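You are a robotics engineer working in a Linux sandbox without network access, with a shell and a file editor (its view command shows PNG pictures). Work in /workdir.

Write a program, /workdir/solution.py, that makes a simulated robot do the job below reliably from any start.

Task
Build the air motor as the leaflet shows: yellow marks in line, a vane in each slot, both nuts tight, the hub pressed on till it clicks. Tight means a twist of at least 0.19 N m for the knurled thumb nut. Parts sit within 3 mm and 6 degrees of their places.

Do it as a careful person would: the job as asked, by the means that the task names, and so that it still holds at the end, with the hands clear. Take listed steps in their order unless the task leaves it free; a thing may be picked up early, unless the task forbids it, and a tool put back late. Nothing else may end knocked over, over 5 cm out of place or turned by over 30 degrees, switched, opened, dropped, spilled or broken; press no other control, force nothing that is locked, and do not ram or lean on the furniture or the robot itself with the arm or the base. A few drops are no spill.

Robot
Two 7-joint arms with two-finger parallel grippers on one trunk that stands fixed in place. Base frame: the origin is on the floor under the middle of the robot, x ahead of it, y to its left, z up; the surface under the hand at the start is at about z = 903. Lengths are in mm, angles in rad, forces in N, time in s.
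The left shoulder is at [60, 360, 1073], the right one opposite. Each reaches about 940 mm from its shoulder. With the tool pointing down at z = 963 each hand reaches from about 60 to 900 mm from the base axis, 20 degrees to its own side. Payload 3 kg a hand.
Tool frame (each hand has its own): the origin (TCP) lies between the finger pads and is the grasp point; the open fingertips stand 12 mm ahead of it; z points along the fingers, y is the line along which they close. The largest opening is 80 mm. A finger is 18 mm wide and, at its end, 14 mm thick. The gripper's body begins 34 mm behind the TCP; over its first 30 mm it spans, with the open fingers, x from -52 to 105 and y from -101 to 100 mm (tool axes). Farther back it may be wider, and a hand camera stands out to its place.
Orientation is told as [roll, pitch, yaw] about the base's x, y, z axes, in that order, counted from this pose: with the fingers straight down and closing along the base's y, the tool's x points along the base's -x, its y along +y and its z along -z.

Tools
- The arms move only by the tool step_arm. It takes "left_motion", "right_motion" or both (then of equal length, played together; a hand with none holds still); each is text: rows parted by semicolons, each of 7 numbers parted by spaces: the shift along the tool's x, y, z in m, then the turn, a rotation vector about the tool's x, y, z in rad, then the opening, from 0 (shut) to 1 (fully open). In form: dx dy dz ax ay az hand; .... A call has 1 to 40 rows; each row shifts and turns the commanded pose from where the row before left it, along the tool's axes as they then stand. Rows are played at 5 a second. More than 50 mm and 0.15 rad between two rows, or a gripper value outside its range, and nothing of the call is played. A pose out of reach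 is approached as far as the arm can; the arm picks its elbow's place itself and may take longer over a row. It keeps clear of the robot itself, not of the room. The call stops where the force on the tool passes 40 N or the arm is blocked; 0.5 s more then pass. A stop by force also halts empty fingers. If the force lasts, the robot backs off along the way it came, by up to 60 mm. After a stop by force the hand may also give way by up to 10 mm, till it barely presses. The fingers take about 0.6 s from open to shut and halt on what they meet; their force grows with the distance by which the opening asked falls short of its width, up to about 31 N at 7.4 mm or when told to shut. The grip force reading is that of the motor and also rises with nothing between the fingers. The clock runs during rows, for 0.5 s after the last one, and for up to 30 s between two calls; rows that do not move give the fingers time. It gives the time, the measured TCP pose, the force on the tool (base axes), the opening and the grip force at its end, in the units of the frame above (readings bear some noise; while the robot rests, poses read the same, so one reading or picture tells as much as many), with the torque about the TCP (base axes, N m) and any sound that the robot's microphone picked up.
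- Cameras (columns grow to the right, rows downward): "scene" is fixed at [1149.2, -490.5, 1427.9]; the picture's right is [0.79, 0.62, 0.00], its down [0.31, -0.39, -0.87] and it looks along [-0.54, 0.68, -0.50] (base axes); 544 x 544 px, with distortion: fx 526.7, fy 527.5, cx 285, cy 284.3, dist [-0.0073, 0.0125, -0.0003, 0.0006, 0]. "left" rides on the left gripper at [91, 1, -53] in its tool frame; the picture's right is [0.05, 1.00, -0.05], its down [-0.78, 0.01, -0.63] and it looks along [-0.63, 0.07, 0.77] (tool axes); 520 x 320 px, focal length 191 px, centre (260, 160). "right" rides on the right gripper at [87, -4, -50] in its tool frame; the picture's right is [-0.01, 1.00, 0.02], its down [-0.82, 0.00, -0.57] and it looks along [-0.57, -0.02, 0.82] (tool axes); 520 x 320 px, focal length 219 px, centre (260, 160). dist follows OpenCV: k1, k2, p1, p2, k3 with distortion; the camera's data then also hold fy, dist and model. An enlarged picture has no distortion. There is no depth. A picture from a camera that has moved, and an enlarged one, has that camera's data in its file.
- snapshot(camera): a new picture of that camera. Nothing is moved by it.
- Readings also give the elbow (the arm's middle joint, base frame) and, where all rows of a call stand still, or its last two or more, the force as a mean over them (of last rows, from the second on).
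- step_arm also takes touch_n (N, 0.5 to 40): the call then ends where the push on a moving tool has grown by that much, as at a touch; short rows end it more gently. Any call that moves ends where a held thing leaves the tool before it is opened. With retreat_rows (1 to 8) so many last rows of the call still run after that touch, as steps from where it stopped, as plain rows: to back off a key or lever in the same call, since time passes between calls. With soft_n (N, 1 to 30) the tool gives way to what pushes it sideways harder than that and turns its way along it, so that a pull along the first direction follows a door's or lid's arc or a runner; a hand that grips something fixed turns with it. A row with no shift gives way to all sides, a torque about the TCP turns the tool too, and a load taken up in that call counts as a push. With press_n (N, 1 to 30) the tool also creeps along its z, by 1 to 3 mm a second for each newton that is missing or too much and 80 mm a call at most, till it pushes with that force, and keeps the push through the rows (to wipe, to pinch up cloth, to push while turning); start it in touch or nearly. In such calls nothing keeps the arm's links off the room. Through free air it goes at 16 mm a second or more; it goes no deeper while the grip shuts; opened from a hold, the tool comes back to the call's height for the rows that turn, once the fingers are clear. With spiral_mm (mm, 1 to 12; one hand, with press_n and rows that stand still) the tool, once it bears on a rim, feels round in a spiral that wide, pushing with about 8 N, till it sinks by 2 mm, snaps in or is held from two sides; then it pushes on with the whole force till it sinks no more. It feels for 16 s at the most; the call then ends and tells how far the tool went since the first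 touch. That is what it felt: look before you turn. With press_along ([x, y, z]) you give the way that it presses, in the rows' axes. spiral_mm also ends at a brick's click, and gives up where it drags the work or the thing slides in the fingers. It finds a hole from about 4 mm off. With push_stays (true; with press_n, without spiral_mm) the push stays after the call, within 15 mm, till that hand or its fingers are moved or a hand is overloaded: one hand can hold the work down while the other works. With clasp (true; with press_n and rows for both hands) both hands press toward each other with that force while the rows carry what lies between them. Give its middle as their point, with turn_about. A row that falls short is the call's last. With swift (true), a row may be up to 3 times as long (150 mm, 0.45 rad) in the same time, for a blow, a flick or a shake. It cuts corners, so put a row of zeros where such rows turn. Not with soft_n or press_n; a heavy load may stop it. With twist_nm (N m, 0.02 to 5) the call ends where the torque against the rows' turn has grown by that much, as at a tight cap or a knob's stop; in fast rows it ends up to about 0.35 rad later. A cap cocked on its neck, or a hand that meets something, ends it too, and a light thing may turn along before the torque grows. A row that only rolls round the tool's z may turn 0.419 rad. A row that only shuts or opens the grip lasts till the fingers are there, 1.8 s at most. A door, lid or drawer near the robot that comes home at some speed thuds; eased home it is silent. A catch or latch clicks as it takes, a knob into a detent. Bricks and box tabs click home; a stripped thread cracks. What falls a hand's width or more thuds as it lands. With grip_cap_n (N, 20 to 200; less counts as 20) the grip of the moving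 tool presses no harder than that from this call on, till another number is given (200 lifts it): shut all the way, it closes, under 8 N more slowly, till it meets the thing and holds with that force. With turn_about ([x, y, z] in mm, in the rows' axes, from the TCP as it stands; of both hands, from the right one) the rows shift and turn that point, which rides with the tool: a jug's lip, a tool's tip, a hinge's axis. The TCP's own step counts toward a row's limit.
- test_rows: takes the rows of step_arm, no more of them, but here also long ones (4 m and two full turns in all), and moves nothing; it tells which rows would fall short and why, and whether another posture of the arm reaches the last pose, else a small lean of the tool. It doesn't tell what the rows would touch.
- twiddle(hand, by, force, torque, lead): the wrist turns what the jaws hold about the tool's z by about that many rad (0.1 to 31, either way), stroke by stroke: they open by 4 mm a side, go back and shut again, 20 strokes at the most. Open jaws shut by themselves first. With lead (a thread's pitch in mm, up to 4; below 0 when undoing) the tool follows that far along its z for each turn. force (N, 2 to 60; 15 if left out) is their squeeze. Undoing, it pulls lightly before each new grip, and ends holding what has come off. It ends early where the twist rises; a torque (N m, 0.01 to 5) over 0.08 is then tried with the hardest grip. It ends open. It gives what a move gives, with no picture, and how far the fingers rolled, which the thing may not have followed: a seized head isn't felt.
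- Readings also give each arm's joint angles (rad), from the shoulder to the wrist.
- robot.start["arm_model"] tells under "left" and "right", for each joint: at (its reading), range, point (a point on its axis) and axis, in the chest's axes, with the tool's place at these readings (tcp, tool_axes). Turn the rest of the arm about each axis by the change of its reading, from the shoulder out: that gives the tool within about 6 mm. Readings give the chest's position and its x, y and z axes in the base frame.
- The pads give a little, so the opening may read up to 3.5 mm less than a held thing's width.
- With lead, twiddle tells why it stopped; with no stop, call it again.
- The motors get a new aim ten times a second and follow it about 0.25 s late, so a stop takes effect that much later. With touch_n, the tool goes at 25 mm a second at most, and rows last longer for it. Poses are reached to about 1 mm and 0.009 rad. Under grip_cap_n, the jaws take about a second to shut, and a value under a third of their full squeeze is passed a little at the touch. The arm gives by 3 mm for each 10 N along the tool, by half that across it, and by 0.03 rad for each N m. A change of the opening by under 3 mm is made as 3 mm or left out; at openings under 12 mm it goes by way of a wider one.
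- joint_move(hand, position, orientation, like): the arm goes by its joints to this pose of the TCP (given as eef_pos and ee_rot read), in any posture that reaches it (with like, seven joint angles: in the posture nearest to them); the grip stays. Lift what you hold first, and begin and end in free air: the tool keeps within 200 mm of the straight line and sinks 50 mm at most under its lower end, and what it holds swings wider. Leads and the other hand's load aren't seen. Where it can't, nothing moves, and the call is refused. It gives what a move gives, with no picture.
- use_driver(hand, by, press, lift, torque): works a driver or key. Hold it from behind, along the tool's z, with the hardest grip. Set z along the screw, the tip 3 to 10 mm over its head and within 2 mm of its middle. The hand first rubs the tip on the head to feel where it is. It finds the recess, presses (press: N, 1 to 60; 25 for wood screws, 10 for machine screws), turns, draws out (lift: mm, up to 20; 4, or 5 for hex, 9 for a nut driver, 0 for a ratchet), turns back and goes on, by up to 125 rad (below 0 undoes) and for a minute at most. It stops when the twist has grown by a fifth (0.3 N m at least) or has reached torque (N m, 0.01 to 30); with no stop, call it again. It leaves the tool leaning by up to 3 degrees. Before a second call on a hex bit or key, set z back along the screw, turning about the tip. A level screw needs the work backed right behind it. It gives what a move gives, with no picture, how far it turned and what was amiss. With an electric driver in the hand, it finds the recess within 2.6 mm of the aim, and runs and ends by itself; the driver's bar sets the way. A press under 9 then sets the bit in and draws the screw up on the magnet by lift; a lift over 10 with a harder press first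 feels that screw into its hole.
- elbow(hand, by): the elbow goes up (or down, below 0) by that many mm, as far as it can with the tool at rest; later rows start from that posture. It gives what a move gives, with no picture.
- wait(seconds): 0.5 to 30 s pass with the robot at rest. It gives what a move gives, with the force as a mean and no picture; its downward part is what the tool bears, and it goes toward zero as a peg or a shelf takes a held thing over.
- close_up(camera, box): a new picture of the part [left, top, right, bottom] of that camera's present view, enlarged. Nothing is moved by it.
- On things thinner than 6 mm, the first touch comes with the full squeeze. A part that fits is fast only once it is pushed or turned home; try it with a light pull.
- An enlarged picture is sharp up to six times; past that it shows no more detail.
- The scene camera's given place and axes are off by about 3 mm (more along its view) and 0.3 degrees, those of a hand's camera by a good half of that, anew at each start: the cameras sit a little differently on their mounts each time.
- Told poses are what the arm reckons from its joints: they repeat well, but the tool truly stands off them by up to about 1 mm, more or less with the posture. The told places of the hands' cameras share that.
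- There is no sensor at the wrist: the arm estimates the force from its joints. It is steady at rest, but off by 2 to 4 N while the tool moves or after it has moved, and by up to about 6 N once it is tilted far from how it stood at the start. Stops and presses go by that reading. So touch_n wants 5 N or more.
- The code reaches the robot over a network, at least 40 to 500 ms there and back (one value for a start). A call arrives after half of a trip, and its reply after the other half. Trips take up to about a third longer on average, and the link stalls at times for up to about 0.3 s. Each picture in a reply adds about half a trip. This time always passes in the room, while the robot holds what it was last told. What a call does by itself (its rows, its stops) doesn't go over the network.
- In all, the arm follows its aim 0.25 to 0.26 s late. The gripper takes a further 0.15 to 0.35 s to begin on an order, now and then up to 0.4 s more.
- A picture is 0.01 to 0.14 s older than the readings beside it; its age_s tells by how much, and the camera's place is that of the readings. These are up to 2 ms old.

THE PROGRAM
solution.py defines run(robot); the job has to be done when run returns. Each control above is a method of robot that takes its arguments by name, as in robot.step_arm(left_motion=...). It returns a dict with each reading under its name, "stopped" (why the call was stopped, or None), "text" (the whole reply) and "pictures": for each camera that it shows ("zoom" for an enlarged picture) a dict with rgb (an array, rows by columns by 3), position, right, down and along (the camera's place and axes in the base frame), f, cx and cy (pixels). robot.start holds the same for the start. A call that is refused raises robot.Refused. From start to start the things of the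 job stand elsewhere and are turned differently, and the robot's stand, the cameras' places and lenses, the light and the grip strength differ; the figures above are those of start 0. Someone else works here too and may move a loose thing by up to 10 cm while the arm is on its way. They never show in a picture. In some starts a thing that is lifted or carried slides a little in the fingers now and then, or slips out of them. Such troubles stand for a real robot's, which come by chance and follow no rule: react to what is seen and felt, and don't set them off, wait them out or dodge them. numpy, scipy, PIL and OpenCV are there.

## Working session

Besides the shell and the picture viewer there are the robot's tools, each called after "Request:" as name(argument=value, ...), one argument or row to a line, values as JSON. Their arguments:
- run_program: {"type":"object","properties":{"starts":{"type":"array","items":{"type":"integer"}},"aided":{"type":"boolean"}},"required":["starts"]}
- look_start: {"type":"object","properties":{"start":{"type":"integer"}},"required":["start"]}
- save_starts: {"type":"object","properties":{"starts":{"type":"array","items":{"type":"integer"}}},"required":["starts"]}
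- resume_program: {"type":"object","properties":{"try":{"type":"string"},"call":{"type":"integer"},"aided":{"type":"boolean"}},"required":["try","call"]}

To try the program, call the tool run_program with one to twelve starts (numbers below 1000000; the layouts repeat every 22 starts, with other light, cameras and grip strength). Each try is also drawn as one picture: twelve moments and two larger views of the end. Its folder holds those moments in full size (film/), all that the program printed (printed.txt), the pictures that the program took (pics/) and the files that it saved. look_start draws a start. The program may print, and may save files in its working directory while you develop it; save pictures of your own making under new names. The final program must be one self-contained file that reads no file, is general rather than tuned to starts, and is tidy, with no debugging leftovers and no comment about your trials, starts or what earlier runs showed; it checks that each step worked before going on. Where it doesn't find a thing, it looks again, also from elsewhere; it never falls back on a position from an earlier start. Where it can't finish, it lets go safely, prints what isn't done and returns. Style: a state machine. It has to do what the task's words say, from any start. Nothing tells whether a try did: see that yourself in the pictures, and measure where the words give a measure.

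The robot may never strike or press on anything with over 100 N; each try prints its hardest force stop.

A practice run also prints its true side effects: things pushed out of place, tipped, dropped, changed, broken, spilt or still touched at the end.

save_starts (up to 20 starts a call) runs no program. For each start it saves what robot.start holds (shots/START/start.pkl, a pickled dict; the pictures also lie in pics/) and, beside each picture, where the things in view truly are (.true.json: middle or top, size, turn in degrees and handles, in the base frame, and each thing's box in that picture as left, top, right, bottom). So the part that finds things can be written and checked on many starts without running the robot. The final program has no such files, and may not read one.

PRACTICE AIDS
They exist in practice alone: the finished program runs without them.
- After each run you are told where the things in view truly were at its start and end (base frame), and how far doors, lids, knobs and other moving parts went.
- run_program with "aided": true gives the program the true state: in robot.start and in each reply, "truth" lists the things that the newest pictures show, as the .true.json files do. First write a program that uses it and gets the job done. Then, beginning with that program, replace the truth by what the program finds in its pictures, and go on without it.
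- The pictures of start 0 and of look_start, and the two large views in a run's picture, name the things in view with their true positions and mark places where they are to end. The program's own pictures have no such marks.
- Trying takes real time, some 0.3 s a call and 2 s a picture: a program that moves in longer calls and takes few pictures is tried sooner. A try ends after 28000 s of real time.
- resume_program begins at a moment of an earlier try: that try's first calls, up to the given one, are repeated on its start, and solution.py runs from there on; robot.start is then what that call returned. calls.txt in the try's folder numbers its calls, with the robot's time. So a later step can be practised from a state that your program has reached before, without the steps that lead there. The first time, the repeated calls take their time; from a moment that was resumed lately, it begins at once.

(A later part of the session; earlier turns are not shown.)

```bash
cd /workdir && cat src/f_*.py
```

```text
# ---------------------------------------------------------------- planning


@dataclass
class Hold:
    """A way to take a part."""
    side: np.ndarray  # the turn that brings the closing line onto the part's y
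    width: float
    points: list  # where the pads may meet the part, the better places first
    depths: tuple  # how far down the pads that may be, the better ones first
    cost: float = 0.0
    widest_lean: float = np.pi


AS_IT_IS, CROSSWISE, BACKWARD = turn(), turn(z=np.pi / 2), turn(z=np.pi)
HOLDS = {
    "bearing": [Hold(AS_IT_IS, 27.8, [(0, 0, 5.9)], (9.2, 10.0)),
                Hold(AS_IT_IS, 27.8, [(2.5, 0, 6.5), (-2.5, 0, 6.5)], (10.0,), 0.4)],
    "rotor": [Hold(AS_IT_IS, 12.0, [(0, 0, 63), (0, 0, 69)], (3.0,)),
              Hold(AS_IT_IS, 39.8, [(0, 0, 29)], (4.0, 7.0), 2.0)],
    "cylinder": [hold for half in (AS_IT_IS, BACKWARD) for hold in (
        Hold(half, 56.0, [(0, 0, 35.7)], (5.0, 8.0)),
        Hold(half, 56.0, [(0, 0, 20)], (8.0,), 2.0),
        Hold(half @ turn(x=np.pi / 2), 39.7, [(0, 10, 20), (0, -10, 20)], (8.0,), 2.0),
        Hold(half @ CROSSWISE, 32.0, [(36.2, 2.3, 32), (-36.2, 2.3, 32)], (2.0,), 2.5, np.radians(31)))],
    "vane": [Hold(AS_IT_IS, 3.9, [(3.5, 0, 35), (-3.5, 0, 35)], (7.0, 9.0)),
             Hold(CROSSWISE, 12.3, [(0, y, 32) for y in (0, 4, -4)], (7.0, 10.5), 2.0)],
    "plate": [Hold(AS_IT_IS, 56.0, [(x, 0, 7.5) for x in (0, 12, -12)], (6.0, 8.5))],
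    "nut": [Hold(AS_IT_IS, 23.2, [(0, 0, 10.5)], (4.0, 6.5, 8.5))],
    "hub": [Hold(AS_IT_IS, 21.9, [(0, 0, 15)], (4.0, 6.5, 8.5))],
}
ROUND = ("bearing", "rotor", "nut", "hub")
LEANS = np.radians(np.arange(-180, 180, 7.5))
# Turns by which the tool may be off a grip as it takes a part, with their costs. Light parts turn to suit
# the pads; the lying rotor swings down between them when it is lifted by its shaft.
ROLLS = [(turn(x=roll), 5 * abs(roll)) for roll in np.radians([0, 4, -4, 8, -8, 12, -12, 16, -16])]
SWINGS = [(turn(y=way * swing), 3 * abs(swing - 1.2)) for way in (1, -1) for swing in np.radians([45, 55, 65, 75, 85, 95])]
STEEPEST_LEAN, STEEPEST_ROLL = np.radians(76), np.radians(25)
HOVER, ALOFT = 35.0, 1290.0


@dataclass
class Grip:
    """The tool's pose in the part's frame."""
    pose: np.ndarray
    width: float
    depth: float
    cost: float

    @property
    def opening(self):
        return min(round(1.1 * self.width) + 11, WIDEST)

    @property
    def release(self):
        return max(round(self.width) + 7, 13)


@dataclass
class Goals:
    """Poses in which a part may be let go, their costs, and the height from which it is lowered to them."""
    poses: np.ndarray
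    costs: np.ndarray
    rise: float
    steepest: float = STEEPEST_LEAN


@dataclass
class Reach:
    """One way for an arm to take up a pose."""
    cost: float
    index: int = 0
    pose: np.ndarray = None
    joints: np.ndarray = None


@dataclass
class Plan:
    cost: float
    arm: Arm
    grip: Grip
    pick: Reach
    held: np.ndarray
    goals: Goals


@lru_cache(maxsize=None)
def grips_of(kind, shape, size):
    grips = []
    for hold in HOLDS[kind]:
        leans = LEANS[np.abs(LEANS) <= hold.widest_lean]
        for (i, point), (k, depth), lean in itertools.product(enumerate(hold.points), enumerate(hold.depths), leans):
            pose = shift(*np.array(point) * size) @ hold.side @ turn(y=lean) @ DOWN @ shift(z=-depth)
            skin = carry(inverse(pose), shape.skin)
            behind = skin[skin[:, 2] < -30]
            if not len(behind) or all(block.distance(behind).min() > 3 for block in PALM.blocks):
                grips.append(Grip(pose, hold.width * size, depth, hold.cost + 0.15 * ((i + 1) // 2) + 0.2 * k))
    return grips


def likenesses(kind, pose):
    """The poses that a hand cannot tell from this one."""
    if kind in ROUND and np.sin(tilt_of(pose)) > 0.1:
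        pose = pose @ turn(z=yaw_of(pose[2, :3]))
    return pose @ spins(36 if kind in ROUND else 1 if kind == "cylinder" else 2)


def slant_cost(poses, steepest=STEEPEST_LEAN):
    lean = np.pi - tilt_of(poses)
    fair = (lean < steepest) & (np.abs(poses[..., 2, 1]) < np.sin(STEEPEST_ROLL))
    return np.where(fair, 0.5 * lean + 2 * lean ** 2, np.inf)


class Site:
    """Rates poses of the tool near one place by their clearance and by how easily an arm reaches them."""

    # What it costs when a part of the hand has less than this room to the side and below; whether clutter counts.
    CLEARANCES = [("wrist", 16, 8, np.inf, True), ("palm", 4, 2, np.inf, True), ("fingers", 0.9, 0, np.inf, False),
                  ("fingers", 4, -25, np.inf, True), ("fingers", 2.5, -SMUDGE, 1.5, True),
                  ("fingers", 2, 0, 0.6, False), ("fingers", 4.5, 0, 0.3, False),
                  ("palm", 8, 5, 0.4, True), ("palm", 16, 10, 0.15, True), ("wrist", 35, 20, 0.3, True)]
    SPANS = {"fingers": 130, "palm": 260, "wrist": 400}

    def __init__(self, bench, centre, without=None):
        self.tests = [(part, Relief(bench, centre, self.SPANS[part], side, without, cluttered), below, cost)
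                      for part, side, below, cost, cluttered in self.CLEARANCES]
        self.for_forearm = Relief(bench, centre, 600, 70.0, without)

    def crowding(self, poses, opening, steepest=STEEPEST_LEAN):
        costs = slant_cost(poses, steepest)
        shapes = {"fingers": fingers(opening), "palm": PALM, "wrist": WRIST}
        for part, relief, below, cost in self.tests:
            free = np.isfinite(costs)
            costs[free] += np.where(relief.headroom(poses[free], shapes[part].skin) < below, cost, 0)
        return costs

    def best_reach(self, arm, poses, costs, rise):
        """The cheapest of the poses that the arm reaches, there and also rise mm higher."""
        wrists = poses[:, :3, 3] - 210 * poses[:, :3, 2]
        costs = np.where(np.linalg.norm(wrists - arm.chain.shoulder, axis=1) < 815, costs, np.inf)
        chosen = np.argsort(costs)[:min(np.isfinite(costs).sum(), 150)]
        if not len(chosen):
            return Reach(np.inf)
        joints, reached = arm.chain.postures(np.vstack([raised(poses[chosen], rise), poses[chosen]]))
        points, forearms = arm.chain.forward(joints)[1], np.tile(np.eye(4), (len(joints), 1, 1))
        forearms[:, :3, 2], forearms[:, :3, 3] = points[:, 3] - points[:, 5], points[:, 5]
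        reached &= self.for_forearm.headroom(forearms, np.linspace(0, 0.6, 5)[:, None] * UP) > 70
        effort = arm.chain.strain(joints) + 0.02 * np.abs(joints - arm.joints).sum(1)
        costs = costs[chosen] + np.where(reached, effort, np.inf).reshape(2, -1).max(0)
        best = costs.argmin()
        return Reach(costs[best], chosen[best], poses[chosen[best]], joints[best])


def plan_move(bench, arms, thing, goals):
    """The best arm and grip to take a thing to one of the goals, or None."""
    grips = grips_of(thing.kind, thing.shape, bench.size)
    holds = np.array([grip.pose for grip in grips])[:, None]
    slacks, slack_costs = map(np.array, zip(*ROLLS + SWINGS * int(thing.kind == "rotor" and tilt_of(thing.pose) > 1)))
    depths = np.array([shift(z=grip.depth) for grip in grips])[:, None]
    grasps, places = likenesses(thing.kind, thing.pose) @ holds, goals.poses @ holds
    picks = (grasps[:, :, None] @ (depths @ slacks @ np.linalg.inv(depths))[:, None]).reshape(len(grips), -1, 4, 4)
    unswung = np.outer([grip.width > 20 for grip in grips], np.arange(len(slacks)) >= len(ROLLS))
    slack_costs = np.tile(np.where(unswung, np.inf, slack_costs), grasps.shape[1])
    bounds = ([grip.cost for grip in grips] + (slant_cost(picks) + slack_costs).min(1)
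              + (slant_cost(places, goals.steepest) + goals.costs).min(1))
    here, there = Site(bench, thing.middle, thing), Site(bench, goals.poses[0, :3, 3], thing)
    best, limit = None, np.inf
    for index in np.argsort(bounds):
        if bounds[index] >= limit:
            break
        grip, pick_costs = grips[index], None
        place_costs = there.crowding(places[index], grip.release, goals.steepest) + goals.costs
        for arm in arms:
            place = there.best_reach(arm, places[index], place_costs, goals.rise)
            if np.isinf(place.cost):
                continue
            if pick_costs is None:
                pick_costs = here.crowding(picks[index], grip.opening) + slack_costs[index]
            pick = here.best_reach(arm, picks[index], pick_costs, HOVER)
            cost = grip.cost + pick.cost + place.cost
            if cost < (best.cost if best else np.inf):
                held = inverse(grasps[index, pick.index // len(slacks)]) @ thing.pose
                best, limit = Plan(cost, arm, grip, pick, held, goals), min(cost, bounds[index] + 1)
    return best


def free_spots(bench, arms, thing):
    """Places on the board with room round them and in easy reach, the best first."""
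    spots = carry(bench.at(*BOARD_CENTRE), lattice((*BOARD_HALF * bench.size, 0), 6))
    taken = np.vstack([bench.clutter, *(other.skin for other in bench.things if other is not thing)])
    room = np.minimum(cKDTree(taken[:, :2]).query(spots[:, :2])[0], -bench.beyond_board(spots))
    stretch = np.min([np.linalg.norm((spots - arm.chain.shoulder)[:, :2], axis=1) for arm in arms], axis=0)
    merits = np.minimum(room, thing.shape.reach + 20) * np.clip((850 - stretch) / 250, 0, 1)
    return spots[peaks(spots, merits, 60, 3)]


def plan_relay(bench, arms, thing, attitude):
    """The best way to set a thing down on a free spot in a given attitude, or None."""
    tips = np.radians([0, 10, -10, 20, -20] if thing.kind in ("nut", "hub") else [0])
    turns = [(spin @ attitude @ half @ turn(y=tip), 2.5 * abs(tip))
             for spin in spins(24) for half in spins(1 + (thing.kind in ROUND and attitude[2, 2] < 0.9)) for tip in tips]
    plans = []
    for spot in free_spots(bench, arms, thing):
        poses = np.array([resting(thing.shape, pose, spot) for pose, _ in turns])
        costs = np.array([cost + 2 * (1 + pose[0, 2]) * (pose[2, 2] < 0.8) for pose, cost in turns])
        costs[Relief(bench, spot, 130, 4.0, thing).headroom(poses, thing.shape.skin) < -1] = np.inf
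        plans.append(plan_move(bench, arms, thing, Goals(poses, costs, 20)))
    return min(filter(None, plans), key=lambda plan: plan.cost, default=None)


def travel(bench, arm, goal, joints, load=None):
    """Take the tool to a pose, along the sweep of the joints but high enough to clear everything."""
    count = int(max(np.abs(joints - arm.joints).max() / 0.12, length((goal - arm.pose)[:3, 3]) / 28)) + 2
    shares = np.linspace(0, 1, count)
    postures = arm.joints + shares[:, None] * (joints - arm.joints)
    path = arm.chain.forward(postures)[0]
    slips = np.array([np.r_[(true - told)[:3, 3], turn_between(told, true)]
                      for told, true in ((path[0], arm.aim), (path[-1], goal))])
    slips = np.c_[1 - shares, shares] @ slips
    path = np.array([shift(*slip[:3]) @ turned(pose, slip[3:]) for pose, slip in zip(path, slips)])
    bulk = np.vstack([fingers(round(arm.width)).skin[::3], PALM.skin, WRIST.skin])
    if load:
        bulk = np.vstack([bulk, carry(inverse(arm.pose), load.skin)])
    relief = Relief(bench, path[count // 2, :3, 3], 900, 20.0, load)
    heights = path[:, 2, 3] + np.maximum(14 - relief.headroom(path, bulk), 0)
    heights = np.max([heights, np.r_[heights[1:], 0], np.r_[0, heights[:-1]]], axis=0)
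    path[:, 2, 3] = np.minimum(np.maximum.accumulate(heights), np.maximum.accumulate(heights[::-1])[::-1])
    for _ in range(12):
        postures, reached = arm.chain.solve(path, postures, rounds=12)
        if reached.all():
            break
        path[~reached, :2, 3] += 6 * unit(arm.chain.shoulder[:2] - path[~reached, :2, 3])
    arm.go(*path, goal)


def plan_look(bench, arms, at_hand, point, offset):
    """An arm and a reach that bring a point to a given place in the tool's frame, or if need be farther off."""
    turns = np.vstack([spins(24) @ DOWN @ turn(y=pitch) for pitch in np.radians([0, 15, -15, 30, -30, 45, -45])])
    stretches = np.array([1, 1.6, 2.4])
    poses = np.vstack([shift(*point) @ turns @ shift(*-stretch * offset) for stretch in stretches])
    site = Site(bench, point)
    costs = site.crowding(raised(poses, -30), WIDEST) + 2 * (stretches - 1).repeat(len(turns))
    return min(((arm, site.best_reach(arm, poses, costs + 0.3 * (arm is not at_hand), 0)) for arm in arms),
               key=lambda way: way[1].cost)
```

```bash
cd /workdir && cat src/g_*.py
```

```text
# ---------------------------------------------------------------- finding things

# Colours against the grey board: ranges of log(red / green), log(green / blue) and log(brightness).
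PAINTS = {
    "cylinder": ((0.5, 4.0), (-0.9, 1.6), (-1.2, 2.0)),
    "plate": ((-0.15, 0.22), (-0.17, 0.25), (-0.3, 2.0)),
    "bearing": ((-0.2, 0.25), (-0.2, 0.5), (-3.0, 2.0)),
    "hub": ((0.38, 1.6), (0.08, 4.0), (-0.6, 2.0)),
    "vane": ((0.27, 0.9), (0.03, 1.3), (-1.0, 0.8)),
    "rotor": ((-0.2, 0.25), (-0.2, 0.4), (-3.0, 2.0)),
    "nut": ((-0.06, 0.45), (0.15, 1.5), (-1.2, 2.0)),
    "mark": ((-0.1, 0.55), (0.5, 4.0), (-0.5, 2.0)),
}
# How each part can lie, the likely ways and the others: turns about its x and y in degrees,
# and how far a peg or a rest may hold it above the floor.
RESTS = {
    "cylinder": ([(0, 0, 0)], [(0, 180, 0), (90, 0, 0), (-90, 0, 0), (0, 90, 0), (0, -90, 0)]),
    "plate": ([(0, 0, 5)], [(0, 0, 0), (0, 180, 2), (90, 0, 0)]),
    "bearing": ([(0, 0, 7), (0, 0, 0)], [(0, 90, 0)]),
    "hub": ([(0, 90, 0), (0, 0, 0)], [(0, 180, 0)]),
    "vane": ([(0, 0, 0)], [(90, 0, 0), (0, 90, 0)]),
    "rotor": ([(0, 0, 0), (0, 90, 0)], [(0, 28, 0)]),
    "nut": ([(0, 0, 0), (0, 48, 0), (0, 90, 0)], [(0, 180, 0)]),
}


def board_colour(bench, views):
    """The colour that the grey board has in enlarged pictures."""
    points = carry(bench.at(*BOARD_CENTRE), lattice((*BOARD_HALF * bench.size, 0), 8))
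    shown = [(view, view.project(points)) for view in views]
    return np.median(np.vstack([sample(view.rgb, pixels[None])[0, view.inside(pixels)] for view, pixels in shown]), axis=0)


def paint_map(bench, view, paint):
    """Where a view has one of the colours."""
    logs = np.log((view.rgb + 3) / (bench.grey + 3))
    tints = logs[..., 0] - logs[..., 1], logs[..., 1] - logs[..., 2], logs.max(2)
    return np.all([(low < tint) & (tint < high) for tint, (low, high) in zip(tints, PAINTS[paint])], axis=0).astype(np.float32)


def busy_map(view, radius):
    """Where a view shows edges, or has no room between them for a disc of that many pixels."""
    smooth = np.pad((view.tensor[1:-1, 1:-1, ::2].sum(2) < 2.5).astype(np.uint8), 1)
    cramped = (cv2.distanceTransform(smooth, cv2.DIST_L2, 5) < radius).astype(np.uint8)
    return cv2.distanceTransform(cramped, cv2.DIST_L2, 5) >= radius


def mean_over_views(views, images, points):
    """The mean, over the views that show each point, of an image that goes with each view."""
    total, count = np.zeros(len(points)), np.zeros(len(points))
    for view, image in zip(views, images):
        pixels = view.project(points)
        shown = view.inside(pixels)
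        total[shown] += image[tuple(np.rint(pixels[shown]).astype(int).T[::-1])]
        count += shown
    return total / np.maximum(count, 1)


def painted(bench, views, paint, points):
    """The share of the points that show one of the colours."""
    return mean_over_views(views, [paint_map(bench, view, paint) for view in views], points).mean()


def resting(shape, attitude, point):
    """The pose with the shape's middle over a point and its lowest part at that point's height."""
    pose = placed(attitude, point - attitude[:3, :3] @ shape.middle)
    return raised(pose, point[2] - carry(pose, shape.skin)[:, 2].min())


def peaks(points, scores, apart, count):
    """The indices of the best points that lie some way apart."""
    chosen, scores = [], scores.copy()
    while len(chosen) < count and len(scores) and scores.max() > 0:
        chosen.append(scores.argmax())
        scores[np.linalg.norm(points - points[chosen[-1]], axis=1) < apart] = 0
    return chosen


def twisted(shape, pose, twists):
    return [turned(pose, twist, carry(pose, shape.middle)) for twist in twists]


def hunt(shape, poses, views, moves, slack, others=()):
    """Among the shifts of the given poses, the one whose edges meet the pictures' best."""
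    scores = np.array([scan(shape, pose, moves, views, slack, others) for pose in poses])
    which, move = np.unravel_index(scores.argmax(), scores.shape)
    return shift(*moves[move]) @ poses[which]


def attitudes_of(kind):
    """The ways in which a part can lie, the upright one first."""
    angles = sorted({rest[:2] for rests in RESTS[kind] for rest in rests}, key=lambda pair: (np.hypot(*pair), pair))
    return [turn(*np.radians(pair)) for pair in angles]


def settled(bench, thing):
    """The pose into which a thing that was let go will have tipped."""
    up = max((attitude[2, :3] for attitude in attitudes_of(thing.kind)), key=lambda axis: axis @ thing.pose[2, :3])
    pose = turned(thing.pose, np.cross(thing.pose[:3, :3] @ up, UP) * (up[2] > 0.9))
    return resting(thing.shape, pose, np.r_[carry(pose, thing.shape.middle)[:2], bench.floor(thing.middle)])


def stereo(one, other):
    """Points on whatever has texture, from two wide views taken a short way apart."""
    baseline = other.eye - one.eye
    across = unit(np.cross(one.pose[:3, 2], baseline))
    grid = lattice((300, 380), 1).reshape(601, 761, 2) / one.focal
    rays = grid @ [across, unit(baseline)] + np.cross(unit(baseline), across)
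    pixels = [view.project(view.eye + 1000 * rays) for view in (one, other)]
    images = [sample(160 * np.sqrt(view.rgb / np.median(view.rgb)), where).clip(0, 255).astype(np.uint8)
              for view, where in zip((one, other), pixels)]
    matcher = cv2.StereoSGBM_create(0, 112, 7, 600, 4000, disp12MaxDiff=1, uniquenessRatio=15,
                                    speckleWindowSize=150, speckleRange=1)
    parallax = matcher.compute(*images) / 16
    textured = np.abs(cv2.Scharr(images[0], cv2.CV_32F, 1, 0, scale=1 / 32)).max(2) > 2
    keep = (parallax > 5) & textured & one.inside(pixels[0], 6)
    points = one.eye + rays[keep] * (one.focal * length(baseline) / parallax[keep])[:, None]
    points = points[other.inside(other.project(points), 6) & one.unscreened(points) & other.unscreened(points)]
    cells, counts = np.unique(np.rint(points / 5), axis=0, return_counts=True)
    return 5 * cells[counts > 1]


def find_base(views):
    """The best fit of the motor's base: a light deck with a yellow mark on a dark foot."""
    shape = kit_shapes(1.0)["base"]
    middle = np.mean([view.eye for view in views], axis=0) * [1, 1, 0] + [250, 0, TABLE_HEIGHT + BOARD_THICKNESS]
    spots = middle + lattice((300, 600, 0), 4)
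    lights = [np.log(view.rgb.mean(2) + 3) for view in views]
    yellows = [cv2.dilate(np.log((view.rgb[..., :2].min(2) + 20) / (view.rgb[..., 2] + 20)), np.ones((7, 7))) for view in views]
    deck = [(x, y, DECK) for x in (-28, 28) for y in (-14, 14)]
    foot = [(x, y, 16) for x in (-70, 70) for y in (-30, 30)] + [(x, -40, 16) for x in (-30, 30)]
    guesses = []
    for attitude in spins(60):
        near = spots[mean_over_views(views, yellows, spots + carry(attitude, (0, -38, 16))) > 0.25]
        light, dark = ([mean_over_views(views, lights, near + p) for p in carry(attitude, probes)] for probes in (deck, foot))
        contrast = np.min(light, axis=0) - np.max(dark, axis=0)
        guesses += [(contrast[k], placed(attitude, near[k])) for k in peaks(near, contrast, 40, 2)]
    fits = []
    for _, guess in sorted(guesses, key=lambda entry: -entry[0])[:8]:
        guess = hunt(shape, twisted(shape, guess, lattice((0, 0, 0.16), 0.05)), views, lattice((12, 12, 16), 4), 3.0)
        fits.append(fit(shape, guess, views, (8, 8, 8, 0, 0, 0.1), widths=(4, 2.5, 1.5, 1), size_spread=0.05))
    return max(fits, key=lambda found: found.support, default=None)


def inner_points(shape, count):
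    """Points spread a little way inside a shape's surface."""
    skin = shape.skin[np.linspace(0, len(shape.skin) - 1, count).astype(int)]
    return shape.middle + 0.8 * (skin - shape.middle)


def ribbing(view, pose, block):
    """From 0 to 1, how clearly the near side of a rod shows ribs along its axis."""
    points = np.vstack([carry(pose, ring(block.radius, z)) for z in np.linspace(block.low + 2.5, block.high - 2.5, 3)])
    outward = np.tile(ring(1, 0) @ pose[:3, :3].T, (3, 1))
    facing = np.maximum((outward * unit(view.eye - points)).sum(1), 0) ** 2
    pixels = view.project(points)
    run = unit(view.project(points + pose[:3, 2]) - pixels)
    tensor = sample(cv2.blur(view.tensor, (5, 5)), pixels[None])[0]
    return np.average(view.edge_strength(tensor, run[:, 1], -run[:, 0])[1], weights=facing + 1e-9)


class Finder:
    """Looks for one kind of part in a set of views."""

    def __init__(self, bench, kind, views, centre, without=None):
        self.bench, self.kind, self.shape, self.views = bench, kind, bench.shapes[kind], views
        self.without = without
        self.others = [(thing.shape, thing.pose) for thing in bench.things if thing is not without and thing.merit > SURE]
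        self.masks = {view: paint_map(bench, view, kind) * busy_map(view, 0.6 * self.shape.reach * view.pixels_per_mm(centre))
                      for view in views}

    def ranking(self, points):
        """For each point, the views' numbers in the order of how large and how whole they show a part there."""
        merits = []
        for view in self.views:
            pixels, scale = view.project(points), view.pixels_per_mm(points)
            merits.append(np.minimum(np.minimum(pixels, view.size - pixels).min(-1), scale * self.shape.reach))
        return np.argsort(merits, axis=0)[::-1].T

    def fill(self, views, points):
        """The share of each row of points at which the views show something of the right colour."""
        share = mean_over_views(views, [self.masks[view] for view in views], points.reshape(-1, 3))
        return np.minimum(share.reshape(points.shape[:-1]).mean(-1) / (0.7 if self.kind in ("cylinder", "vane") else 0.9), 1)

    def guesses(self, spots, attitude, count):
        """Rough poses, with their scores, in which the part would rest on one of the spots."""
        shape = self.shape
        middles = spots + carry(resting(shape, attitude, np.zeros(3)), shape.middle)
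        window = (int(shape.reach * self.views[0].pixels_per_mm(spots.mean(0))) + 1,) * 2
        middles = middles[mean_over_views(self.views, [cv2.blur(self.masks[view], window) for view in self.views], middles) > 0.15]
        for other, pose in self.others:
            for block in other.blocks:
                middles = middles[block.distance(carry(inverse(pose), middles)) > 1]
        upright = abs(attitude[2, 2]) > 0.99
        turns = spins(1 if upright and self.kind in ("bearing", "nut") else 48 if shape.reach > 35 else 24)
        turns = turns[:len(turns) // 2] if upright and self.kind in ("plate", "rotor", "vane") else turns
        poses = turns @ attitude @ shift(*-shape.middle)
        scores = np.zeros((len(middles), len(poses)))
        patches = np.c_[self.ranking(middles)[:, :2], np.rint((middles - spots.mean(0))[:, :2] / 130)].astype(int)
        for patch in np.unique(patches, axis=0):
            inside = np.flatnonzero((patches == patch).all(1))
            centre, views = middles[inside].mean(0), [self.views[k] for k in patch[:2]]
            for k, pose in enumerate(poses):
                fill = self.fill(views, middles[inside, None] + carry(pose, inner_points(shape, 16)))
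                filled = inside[fill > 0.65]
                if len(filled):
                    edges = scan(shape, shift(*centre) @ pose, middles[filled] - centre, views, 1.2 + shape.reach / 40,
                                 step=2.0 if shape.reach < 35 else 5.0)
                    scores[filled, k] = edges * fill[fill > 0.65]
        return [(scores[k].max(), shift(*middles[k]) @ poses[scores[k].argmax()])
                for k in peaks(middles, scores.max(1), 0.5 * shape.reach, count)]

    def rate(self, guess):
        """The thing that fits best near a pose. Its merit tells how well edges, colours and the floor bear it out."""
        bench, kind, shape = self.bench, self.kind, self.shape
        views = [self.views[k] for k in self.ranking(carry(guess, shape.middle))[:3]]
        others = self.others + [(VANE_HOLDER, guess)] * int(kind == "vane" and tilt_of(guess) < 0.3)
        found = fit(shape, guess, views, (3, 3, 3, 0.15, 0.15, 0.2), others, widths=(2.0, 1.2, 0.6, 0.3))
        if kind in ("rotor", "hub"):
            twists = np.radians(np.arange(0, 120, 7.5))[:, None] * found.pose[:3, 2]
            guess = hunt(shape, twisted(shape, found.pose, twists), views, lattice((2, 2, 2), 1), 1.0)
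            found = fit(shape, guess, views, (2, 2, 2, 0.1, 0.1, 0.1), others, widths=(1.5, 0.8, 0.4, 0.3))
        thing = Thing(kind, shape, found.pose)
        if kind in ("vane", "bearing") and found.pose[2, 2] < 0:
            thing.pose = found.pose @ shift(z=shape.height) @ turn(x=np.pi)
        sunk = np.percentile(bench.floor(thing.skin) - thing.skin[:, 2], 98)
        thing.merit = found.support * self.fill(views, carry(thing.pose, inner_points(shape, 100))) * np.clip(1.2 - 0.1 * sunk, 0.3, 1)
        tilt = tilt_of(thing.pose)
        if tilt > 2:
            thing.merit *= 0.87
        elif kind == "cylinder":
            mark = carry(thing.pose, (lattice((2, 1, 0), 1) + (0, -25.8, 39.7)) * bench.size)
            thing.merit *= 0.75 + 0.25 * painted(bench, views, "mark", mark)
        elif kind == "nut":
            thing.merit *= 1 + np.sin(tilt) * (np.mean([ribbing(view, thing.pose, shape.blocks[0]) for view in views[:2]]) - 0.25)
        return thing

    def find(self, rests, area, count, poses=()):
        """Up to count things within an area or near the given poses, the best first."""
        bench, shape = self.bench, self.shape
        spots = area.spots(1.5 + shape.reach / 30) * [1, 1, 0]
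        edge = bench.beyond_board(spots)
        tops = Relief(bench, area.centre[:3, 3], length(area.half) + 5, 4.0, self.without, cluttered=False).under(spots)
        spots = np.vstack([spots[edge < 10] + bench.board_top * UP, spots[edge > -5] + bench.table_top * UP,
                           tops[tops[:, 2] > bench.board_top + 5]])
        guesses = [guess for about_x, about_y, prop in rests
                   for guess in self.guesses(spots + prop * bench.size * UP, turn(*np.radians([about_x, about_y])), 2 * count)]
        guesses = [*poses, *(pose for _, pose in sorted(guesses, key=lambda entry: -entry[0])[:3 * count + 3])]
        if self.kind == "cylinder":
            guesses = [guess @ spin for guess in guesses for spin in spins(2)]
        things = [self.rate(guess) for guess in guesses]
        return distinct(things)[:count]


def distinct(things):
    """Finds of one kind without their doubles, the best first."""
    chosen = []
    for thing in sorted(things, key=lambda entry: -entry.merit):
        if all(length(thing.middle - other.middle) > 0.6 * thing.shape.reach for other in chosen):
            chosen.append(thing)
    return chosen


def take_stock(bench, area, tiles, sought):
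    """Renew the finds within an area. The kind that is sought may lie in any way."""
    bench.leads = [thing for thing in bench.leads if not area.holds(thing.middle)]
    for kind, count in KIT.items():
        if len(bench.fitted(kind)) == count:
            continue
        likely, unlikely = RESTS[kind]
        spare = 2 if bench.shapes[kind].reach > 30 else 8
        finds = Finder(bench, kind, tiles, area.centre[:3, 3]).find(likely + unlikely * (kind == sought), area, count + spare)
        for thing in finds:
            thing.merit *= 0.6 ** sum(dud.kind == kind and length(dud.middle - thing.middle) < 8 for dud in bench.duds)
        finds += [thing for thing in bench.leads if thing.kind == kind]
        bench.leads = [thing for thing in bench.leads if thing.kind != kind] + distinct(finds)


def map_clutter(bench, area, tiles, cloud):
    """Renew the clutter within an area. Tall things are seen only in part, so they are made higher and deeper."""
    spots = area.spots(3)
    spots = spots[bench.beyond_board(spots) < -6]
    busy = [cv2.dilate((view.tensor[..., ::2].sum(2) > 12).astype(np.float32), np.ones((9, 9))) for view in tiles]
    smudges = spots[mean_over_views(tiles, busy, spots) > 0.7] + SMUDGE * UP
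    cloud = apart_from(bench.things, cloud[bench.beyond_board(cloud) < 450])
    heights = cloud[:, 2] - bench.floor(cloud)
    tall = (heights > 24) & (heights < 300)
    grown = [cloud[tall] + share * (heights[tall, None] - 24) * (UP + bench.base.pose[:3, 1]) + aside
             for share in (0, 0.08, 0.16, 0.24) for aside in lattice((5, 5, 0), 5)[::2]]
    grown = 5 * np.unique(np.rint(np.vstack(grown) / 5), axis=0)
    bench.clutter = np.vstack([bench.clutter[~area.holds(bench.clutter) | (bench.clutter[:, 2] > bench.board_top + 100)],
                               smudges, grown])
```

```bash
cd /workdir && cat src/h_*.py
```

```text
# ---------------------------------------------------------------- the job


class State(Enum):
    RISE = auto()
    FIND_BASE = auto()
    SURVEY = auto()
    INSPECT = auto()
    PLAN = auto()
    TURN_ROTOR = auto()
    GRASP = auto()
    CARRY = auto()
    SET_DOWN = auto()
    INSERT = auto()
    PRESS = auto()
    TIGHTEN = auto()
    CHECK = auto()
    RECOVER = auto()
    WITHDRAW = auto()
    END = auto()


# How often a state may be entered for one part before the job is given up.
PATIENCE = {state: 8 for state in State} | {State.INSPECT: 36, State.PLAN: 16, State.GRASP: 12, State.CARRY: 12,
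                                            State.PRESS: 4, State.WITHDRAW: 3}


@dataclass
class Step:
    """One part of the leaflet. Heights are nominal ones above the board."""
    name: str
    kind: str
    seat: float
    entry: float  # the part is brought in above this height
    short: tuple  # how far above its seat it may be let go, the better ones first
    leeway: float  # how much higher still it may stop and yet have entered
    straddle: int  # the opening with which the fingertips press on it
    finish: State = None


STEPS = [
    Step("lower bearing", "bearing", DECK - POCKET_DEPTH, DECK, (4.8, 6.5), 2.5, 16, State.PRESS),
    Step("rotor", "rotor", ROTOR_FOOT, DECK, (0,), 1.5, 0),
    Step("cylinder", "cylinder", DECK, SHAFT_TOP, (0, 5, 10), 3.0, 40),
    *(Step(f"vane {k}", "vane", DECK, SHAFT_TOP, (10, 13, 18), 5.0, 0) for k in (1, 2, 3, 4)),
    Step("end plate", "plate", CYLINDER_TOP, SHAFT_TOP, (0, 4), 3.0, 30),
    Step("upper bearing", "bearing", PLATE_TOP - POCKET_DEPTH, SHAFT_TOP, (4.8, 8), 18.0, 17, State.PRESS),
    *(Step(f"nut {k}", "nut", PLATE_TOP, SHAFT_TOP, (0,), 10.5, 0, State.TIGHTEN) for k in (1, 2)),
    Step("hub", "hub", SHAFT_TOP - HUB_BORE, SHAFT_TOP, (0,), 9.0, 0, State.PRESS),
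]
CRAMPED = 0.15  # the cost from which a slot is turned to a better place before its vane goes in
PRESS_FORCE, NUT_TORQUE, THREAD_PITCH = 30, 0.3, 1.0


class Assembly:
    """The state machine: each state is a method that returns the next state."""

    def __init__(self, robot):
        self.robot = robot
        self.arms = [Arm(robot, name) for name in ("left", "right")]
        self.arm, self.out = self.arms[0], list(self.arms)
        self.todo = list(STEPS)
        self.state, self.retry, self.visits = State.RISE, State.RISE, Counter()
        self.bench = self.area = self.thing = self.way = self.held = self.goal = None
        self.relay = self.finished = False

    def run(self):
        while self.state is not State.END:
            leaving = self.state is State.WITHDRAW
            self.visits[self.state] += 1
            if self.visits[self.state] > PATIENCE[self.state]:
                self.state = State.END if leaving else State.WITHDRAW
                continue
            try:
                self.state = getattr(self, self.state.name.lower())()
            except (Setback, self.robot.Refused) as setback:
                print(f"Setback in {self.state.name}: {setback}")
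                self.state = State.WITHDRAW if leaving else State.RECOVER
        print("Not done: " + ", ".join(step.name for step in self.todo) if self.todo else "The air motor is built.")

    @property
    def step(self):
        return self.todo[0]

    # ------------------------------------------------------------ moves that several states share

    def use(self, arm):
        """Work with this arm from now on, with the other one out of the way."""
        for other in self.out:
            if other is not arm:
                self.park(other)
        self.arm, self.out = arm, [arm]
        return arm

    def park(self, arm):
        pose = shift(400, 450 * arm.side, ALOFT) @ DOWN
        travel(self.bench, arm, pose, arm.chain.postures([pose])[0][0])

    def overlook(self, eye):
        """Bring the camera of the nearer arm as close as can be to a place high above the bench."""
        arm = self.use(self.arms[int(eye[1, 3] < 0)])
        tool = eye @ CROSSWISE @ DOWN @ turn(y=0.2) @ shift(*-arm.mount[:3, 3])
        inward = unit(arm.chain.shoulder - tool[:3, 3]) * [1, 1, 0]
        poses = [shift(*back * inward) @ tool for back in range(0, 400, 20)]
        joints, reached = arm.chain.postures(poses)
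        arm.opening = WIDEST
        travel(self.bench, arm, poses[reached.argmax()], joints[reached.argmax()])
        return arm

    def look(self, point, span, distance=90.0, offsets=((0.6, 0.6), (-0.1, -0.5))):
        """Close views of a point from several places, as far as a camera can be brought to them."""
        views, arms = [], self.arms
        for ahead, aside in offsets:
            arm, reach = plan_look(self.bench, arms, self.arm, point, distance * np.array([ahead, aside, 1]))
            if np.isfinite(reach.cost):
                self.use(arm).opening = WIDEST
                travel(self.bench, arm, reach.pose, reach.joints)
                views.append(arm.close_view(point, span))
                arms = [arm]
        return views

    def hover_over(self, pose, depth, opening):
        """Bring a hand, as upright as can be, over a place on the motor; return its pose at the place itself."""
        leans = np.radians([0, 2, -2, 4, -4, 8, -8, 12, -12, 16, -16])
        tools = np.vstack([pose @ spins(36) @ DOWN @ turn(y=lean) @ shift(z=-depth) for lean in leans])
        site = Site(self.bench, pose[:3, 3], self.thing)
        costs = site.crowding(raised(tools, 3), opening) + 3 * np.abs(leans).repeat(36)
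        arm, reach = min(((arm, site.best_reach(arm, tools, costs + 0.2 * (arm is not self.arm), HOVER))
                          for arm in self.arms), key=lambda way: way[1].cost)
        if np.isinf(reach.cost):
            raise Setback("no hand can be brought over the part")
        self.use(arm).opening = opening
        travel(self.bench, arm, raised(reach.pose, HOVER), reach.joints)
        return reach.pose

    def let_go(self):
        self.held = None
        self.arm.set_opening(self.way.grip.release)
        self.arm.lift(HOVER + 10)

    def lay_down(self, tool):
        """Lower the held part till it stands, and leave it there."""
        self.arm.feel_down(tool)
        self.thing.pose = self.arm.pose @ self.held
        self.thing.pose = settled(self.bench, self.thing)
        self.let_go()

    def put_back(self):
        self.thing.pose = self.arm.pose @ self.held
        travel(self.bench, self.arm, raised(self.way.pick.pose, 2 * HOVER), self.way.pick.joints, self.thing)
        self.lay_down(self.way.pick.pose)

    def search(self, point=None):
        """Have the next survey cover the surroundings of a point, or else the whole bench."""
        bench, self.retry = self.bench, State.SURVEY
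        if point is None:
            self.area = Area(bench.at(0, -5), (340, 205))
        else:
            self.area = Area(placed(bench.base.pose, (*point[:2], bench.board_top)), (165, 145))
        return State.SURVEY

    # ------------------------------------------------------------ measurements that several states share

    def gripping(self):
        width = self.way.grip.width
        return -min(4, 0.7 * width) < self.arm.width - width < 3.5

    def measure_held(self, *guesses):
        """See how the part sits between the fingers."""
        if not self.gripping():
            raise Setback("the part is not between the fingers")
        arm, thing, depth = self.arm, self.thing, self.way.grip.depth
        shape, others, guesses = thing.shape, self.bench.others(thing), [*guesses, self.held]
        views = [arm.close_view(carry(arm.pose @ guesses[0], shape.middle), 2.2 * shape.reach + 15)]
        poses = [arm.pose @ shift(z=depth) @ turn(y=swing) @ shift(z=-depth) @ guess
                 for guess in guesses for swing in np.radians(np.arange(-36, 37, 4))]
        slid = hunt(shape, poses, views, lattice((6, 0, 9), 1.2) @ arm.pose[:3, :3].T, 1.0, others)
        fits = [fit(shape, pose, views, (1.0, 0.4, 0.5, 0.04, 0.05, 0.02), others, axes=arm.pose)
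                for pose in (slid, *arm.pose @ guesses)]
        found = max(fits, key=lambda entry: entry.support - 0.05 * (entry is fits[0]))
        if found.support < 0.4:
            raise Setback("the part sits badly between the fingers")
        thing.pose, self.held = found.pose, inverse(arm.pose) @ found.pose

    def sight_motor(self, views=None):
        """The small change that makes the motor fit the views, or a picture taken from here."""
        bench = self.bench
        top = [thing for thing in bench.built if thing.kind in ("base", "cylinder", "plate")][-1]
        views = views or [self.arm.close_view(top.middle, 120)]
        found = fit(top.shape, top.pose, views, (0.6, 0.6, 0.2 * len(views) ** 2, 0, 0, 0.004), bench.others(top))
        return found.pose @ inverse(top.pose) if found.support > 0.4 else np.eye(4)

    def spin_rotor(self, angle):
        for thing in self.bench.fitted("rotor") + self.bench.fitted("vane"):
            thing.pose = turned(thing.pose, angle * UP, self.bench.base.pose[:3, 3])

    def sight_rotor(self):
        """See how the slots stand now; return the change that makes the rotor fit this picture."""
        bench = self.bench
        rotor = bench.fitted("rotor")[0]
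        view = self.arm.close_view(bench.at(z=CYLINDER_TOP + 8)[:3, 3], 70)
        others, before = bench.others(rotor), rotor.pose
        poses = twisted(rotor.shape, before, lattice((0, 0, 0.78), 0.052))
        pose = hunt(rotor.shape, poses, [view], lattice((1.7, 1.7, 0), 0.8), 0.8, others)
        found = fit(rotor.shape, pose, [view], (0.7, 0.7, 0.2, 0.004, 0.004, 0.05), others)
        self.spin_rotor(turn_between(before, found.pose)[2])
        return found.pose @ inverse(before)

    def seats(self):
        """The free places of the present part, each with a cost. Vanes have most room far from the mark."""
        bench, step = self.bench, self.step
        if step.kind == "vane":
            first = yaw_of(bench.fitted("rotor")[0].pose[:3, 0]) - yaw_of(bench.base.pose[:3, 0])
            seats = [(bench.at(z=step.seat) @ turn(z=angle) @ shift((VANE_RADIUS + np.sin(angle)) * bench.size),
                      1 - np.sin(angle)) for angle in first + np.arange(4) * np.pi / 2]
        else:
            seats = [(bench.at(x, 0, step.seat), 0) for x in ((-STUD_X, STUD_X) if step.kind == "nut" else (0,))]
        return [(seat, cost) for seat, cost in seats
                if all(length((seat - thing.pose)[:3, 3]) > 10 for thing in bench.fitted(step.kind))]

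    def goals(self):
        step = self.step
        ways = [(raised(pose, short), cost + 0.1 * (short - step.short[0]))
                for seat, cost in self.seats() if cost < CRAMPED
                for pose in likenesses(step.kind, seat) for short in step.short]
        poses, costs = map(np.array, zip(*ways))
        rise = (step.entry - step.seat) * self.bench.size - step.short[0] + 10
        return Goals(poses, costs, rise, np.radians(17) if step.kind in ("nut", "hub") else STEEPEST_LEAN)

    # ------------------------------------------------------------ the states

    def rise(self):
        """Lift both hands over the bench and see how their cameras sit."""
        for arm in self.arms:
            arm.go(raised(arm.aim, max(ALOFT - arm.pose[2, 3], 0)), shift(520, 190 * arm.side, ALOFT) @ DOWN)
            arm.calibrate()
        return State.FIND_BASE

    def find_base(self):
        """Find the motor's base and the kit's size, from another place at each attempt."""
        self.retry, self.out = State.FIND_BASE, list(self.arms)
        ahead, aside = ((520, 190), (620, 150), (560, 330), (440, 150))[(self.visits[State.FIND_BASE] - 1) % 4]
        for arm in self.arms:
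            arm.go(raised(arm.aim, ALOFT - arm.pose[2, 3]), shift(ahead, aside * arm.side, ALOFT) @ DOWN)
        found = find_base([arm.wide_view() for arm in self.arms])
        if not found or found.support < 0.4:
            raise Setback("the motor's base is not in sight")
        self.bench = Bench(found.pose, found.size)
        views = self.look(self.bench.at(z=40)[:3, 3], 150, 130, ((0.5, 0.8), (-0.3, 0), (0.5, -0.8)))
        base = self.bench.base
        poses = twisted(base.shape, base.pose, lattice((0, 0, 0.03), 0.015))
        pose = hunt(base.shape, poses, views, lattice((6, 6, 9), 1.5), 1.5)
        found = fit(base.shape, pose, views, (4, 4, 4, 0, 0, 0.05), widths=(2, 1, 0.5, 0.3, 0.2), size_spread=0.03)
        if found.support < 0.45:
            raise Setback("what seemed to be the motor's base is something else")
        self.bench = Bench(found.pose, found.size * self.bench.size)
        return self.search()

    def survey(self):
        """Look over an area from a row of places, for the parts and for what stands in the way."""
        bench, centre, (wide, deep) = self.bench, self.area.centre, self.area.half
        tiles, cloud, first = [], [], bench.grey is None
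        for k, x in enumerate(self.arm.side * spread_over(40 - wide, wide - 40, 125), self.visits[State.SURVEY]):
            arm = self.overlook(centre @ shift(x, -115 - 50 * (k % 2), 385))
            view = arm.wide_view()
            tiles += [arm.close_view(carry(centre, (x, y, 0)), 175) for y in spread_over(80 - deep, deep - 80, 135)]
            arm.go(shift(-35, -35 * np.sign(x or 1)) @ arm.aim)
            cloud.append(stereo(view, arm.wide_view()))
        if first:
            bench.grey = board_colour(bench, tiles)
        take_stock(bench, self.area, tiles, None if first else self.step.kind)
        map_clutter(bench, self.area, tiles, np.vstack(cloud))
        return State.INSPECT

    def inspect(self):
        """See from close by whether the likeliest find is the part, and how it lies."""
        bench, kind, self.retry = self.bench, self.step.kind, State.INSPECT
        looks = self.visits[State.INSPECT]
        if not bench.likeliest(kind) or looks % 12 == 0:
            return self.search()
        self.thing = thing = min(bench.likeliest(kind), key=lambda lead: lead.refusals)
        views = self.look(thing.middle, 2 * thing.shape.reach + 35)
        finds = views and Finder(bench, kind, views, thing.middle, thing).find(
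            sum(RESTS[kind], []), Area(shift(*thing.middle), (10, 10)), 1, [thing.pose])
        merit = finds[0].merit if finds else 0.0
        if merit > max(SURE - 0.012 * looks, 0.5):
            thing.pose, thing.merit = finds[0].pose, 1.0
            bench.clutter = np.vstack([apart_from([thing], bench.clutter), bench.smudges])
            return State.PLAN
        gone = thing.merit > 0.55 and merit < 0.42
        thing.merit = 0.5 * min(merit, thing.merit)
        bench.duds.append(Thing(kind, thing.shape, thing.pose))
        return self.search(thing.middle) if gone else State.INSPECT

    def plan(self):
        """Choose arm and grip. If none takes the part straight to its seat, it is first set down in a better way."""
        bench, thing = self.bench, self.thing
        if min(cost for _, cost in self.seats()) > CRAMPED:
            return State.TURN_ROTOR
        self.way, self.relay = plan_move(bench, self.arms, thing, self.goals()), False
        for attitude in attitudes_of(thing.kind):
            if not self.way:
                self.way, self.relay = plan_relay(bench, self.arms, thing, attitude), True
        if not self.way:
            thing.refusals += 1
            raise Setback("no hand can take the part")
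        return State.GRASP

    def turn_rotor(self):
        """Turn the rotor by its shaft till an empty slot faces away from the mark."""
        bench, vane = self.bench, self.thing
        self.thing = bench.fitted("rotor")[0]
        slot = min(self.seats(), key=lambda entry: entry[1])[0]
        angle = wrapped(yaw_of(bench.base.pose[:3, 1]) - yaw_of(slot[:3, 0]))
        tool = self.hover_over(bench.at(z=SHAFT_TOP - 10), 0, 22)
        self.arm.feel_down(tool, pace=4)
        self.arm.twiddle(by=-angle, force=10)
        self.spin_rotor(angle)
        self.arm.lift(HOVER + 10)
        self.sight_rotor()
        self.thing = vane
        return State.PLAN

    def grasp(self):
        """Take the part, if it still lies where it was seen."""
        bench, thing, way = self.bench, self.thing, self.way
        arm = self.use(way.arm)
        arm.opening = way.grip.opening
        travel(bench, arm, raised(way.pick.pose, HOVER), way.pick.joints)
        view = arm.close_view(thing.middle, 2 * thing.shape.reach + 15)
        found = fit(thing.shape, thing.pose, [view], (0.5, 0.5, 0.15, 0.005, 0.005, 0.01), bench.others(thing))
        if found.support < 0.38:
            raise Setback("the part is not where it was")
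        tool, thing.pose = found.pose @ inverse(thing.pose) @ way.pick.pose, found.pose
        if arm.feel_down(tool) > 3:
            thing.refusals += 1
            raise Setback("the fingers met something on their way down")
        arm.set_opening(0)
        if not self.gripping():
            raise Setback("the fingers missed the part")
        self.held = inverse(arm.pose) @ thing.pose
        arm.lift(HOVER + 40 * (thing.kind == "rotor" and tilt_of(thing.pose) > 0.3))
        self.measure_held(way.held)
        return State.CARRY

    def carry(self):
        """Bring the part over its place."""
        bench, arm, thing, goals = self.bench, self.arm, self.thing, self.way.goals
        site = Site(bench, goals.poses[0, :3, 3], thing)
        reach = Reach(np.inf)
        for extra in (0, 2, 5, 10):
            tools = raised(goals.poses, extra) @ inverse(self.held)
            costs = site.crowding(tools, self.way.grip.release, goals.steepest + 0.1) + goals.costs + 0.3 * extra
            trial = site.best_reach(arm, tools, costs, goals.rise - extra)
            if trial.cost < reach.cost:
                reach, self.goal, rise = trial, trial.pose @ self.held, goals.rise - extra
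        if np.isinf(reach.cost):
            raise Setback("as the part is held, it cannot be brought to its place")
        thing.pose = arm.pose @ self.held
        travel(bench, arm, raised(reach.pose, rise), reach.joints, thing)
        self.measure_held()
        return State.SET_DOWN if self.relay else State.INSERT

    def set_down(self):
        """Leave the part on a free spot, to take it anew."""
        self.lay_down(raised(self.goal @ inverse(self.held), -0.5))
        return State.INSPECT

    def insert(self):
        """Line the part up by a last picture and lower it, feeling for the way in if it stops short."""
        arm, step, clicks = self.arm, self.step, self.arm.clicks
        goal = (self.sight_rotor() if step.kind == "vane" else self.sight_motor()) @ self.goal
        tool = goal @ inverse(self.held)
        arm.go(raised(tool, arm.aim[2, 3] - tool[2, 3] - 3), pace=3)
        left = arm.feel_down(tool)
        if left > step.leeway:
            arm.push_down(10, spiral_mm=3)
            left = arm.pose[2, 3] - tool[2, 3]
        if left > step.leeway and arm.feel_down(raised(arm.aim, -left)) > step.leeway:
            raise Setback("the part did not go in")
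        seat = min(self.seats(), key=lambda entry: length((entry[0] - goal)[:2, 3]))[0]
        self.thing.pose, self.retry = placed(goal, seat[:3, 3]), State.CHECK
        self.finished = not step.finish or step.kind == "hub" and arm.clicks > clicks
        if step.kind not in ("nut", "hub"):
            self.let_go()
        return step.finish or State.CHECK

    def press(self):
        """Press the part home, in the grip if it is still held and else with the fingertips."""
        thing, clicks = self.thing, sum(arm.clicks for arm in self.arms)
        if self.held is None:
            tool = self.hover_over(raised(thing.pose, thing.shape.height), FINGERTIP, self.step.straddle)
            self.arm.feel_down(tool, pace=3)
        else:
            tool = raised(self.arm.aim, (thing.pose - self.arm.aim @ self.held)[2, 3])
        self.arm.move(raised(tool, -24), pace=1, touch_n=PRESS_FORCE + self.visits[State.PRESS] - 1)
        self.finished |= thing.kind != "hub" or sum(arm.clicks for arm in self.arms) > clicks
        if self.held is None:
            self.arm.lift(HOVER + 10)
        else:
            self.let_go()
        return State.CHECK

    def tighten(self):
        """Run the nut down its stud till the twist is reached."""
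        if self.held is None:
            tool = self.hover_over(raised(self.thing.pose, self.thing.shape.height), 0, 32)
            self.arm.feel_down(tool)
        self.held = None
        for _ in range(5):
            self.arm.twiddle(by=31, lead=THREAD_PITCH, torque=NUT_TORQUE)
            if self.arm.reply["stopped"]:
                self.finished = "torque asked for" in self.arm.reply["stopped"]
                break
        self.arm.lift(HOVER + 10)
        return State.CHECK

    def check(self):
        """See that the part is in its place and all the way down."""
        bench, thing, step = self.bench, self.thing, self.step
        shape, others = thing.shape, bench.others(thing)
        top = shape.height * UP
        views = self.look(carry(thing.pose, top), 115)
        seat = self.sight_motor(views) @ thing.pose
        poses = twisted(shape, seat, lattice((0, 0, 1.05 * (thing.kind in ("rotor", "hub"))), 0.08))
        pose = hunt(shape, poses, views, lattice((1, 1, 10), 1) + 8 * UP, 1.0, others)
        found = fit(shape, pose, views, (0.7, 0.7, 1, 0.02, 0.02, 0.05), others)
        face = carry(found.pose, shape.skin[shape.skin[:, 2] > shape.height - 0.5] * [0.8, 0.8, 1])
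        if found.support < 0.4 or painted(bench, views, thing.kind, face) < 0.3:
            self.search(thing.middle)
            raise Setback("the part is not in its place")
        proud = (carry(found.pose, top) - carry(seat, top))[2]
        if not self.finished or proud > (1.2 if self.visits[State.CHECK] < 3 else 2.5):
            return step.finish or State.PRESS
        if thing.kind == "rotor":
            thing.pose = turned(thing.pose, turn_between(thing.pose, found.pose) * UP)
        bench.leads.remove(thing)
        bench.built.append(thing)
        self.todo.pop(0)
        self.visits.clear()
        return State.INSPECT if self.todo else State.WITHDRAW

    def recover(self):
        """Get the hand clear. A held part is offered once more, or put back; one that slipped out is looked for."""
        arm = self.arm
        if self.held is not None and not self.gripping():
            self.held = None
            if self.retry is not State.CHECK:
                self.thing.merit, back = 0.0, (self.way.pick.pose - arm.pose)[:3, 3] * [1, 1, 0]
                self.search(arm.pose[:3, 3] + min(length(back), 50) * unit(back))
        if arm.opening == 0 and self.way and (self.held is None or self.retry is State.CHECK):
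            self.held = None
            arm.set_opening(min(arm.width + 10, WIDEST))
        arm.move(raised(arm.aim, np.clip(ALOFT - arm.pose[2, 3], 0, HOVER)), pace=7)
        if self.held is not None:
            if self.visits[State.RECOVER] % 2:
                return State.CARRY
            self.put_back()
        return self.retry

    def withdraw(self):
        """Let go of whatever is held and take the hands away."""
        if self.held is not None and self.visits[State.WITHDRAW] == 1:
            self.put_back()
        elif self.held is not None:
            self.lay_down(raised(self.arm.aim, self.bench.table_top - self.arm.aim[2, 3]))
        for arm in self.out if self.bench else ():
            self.park(arm)
        return State.END


def run(robot):
    Assembly(robot).run()
```

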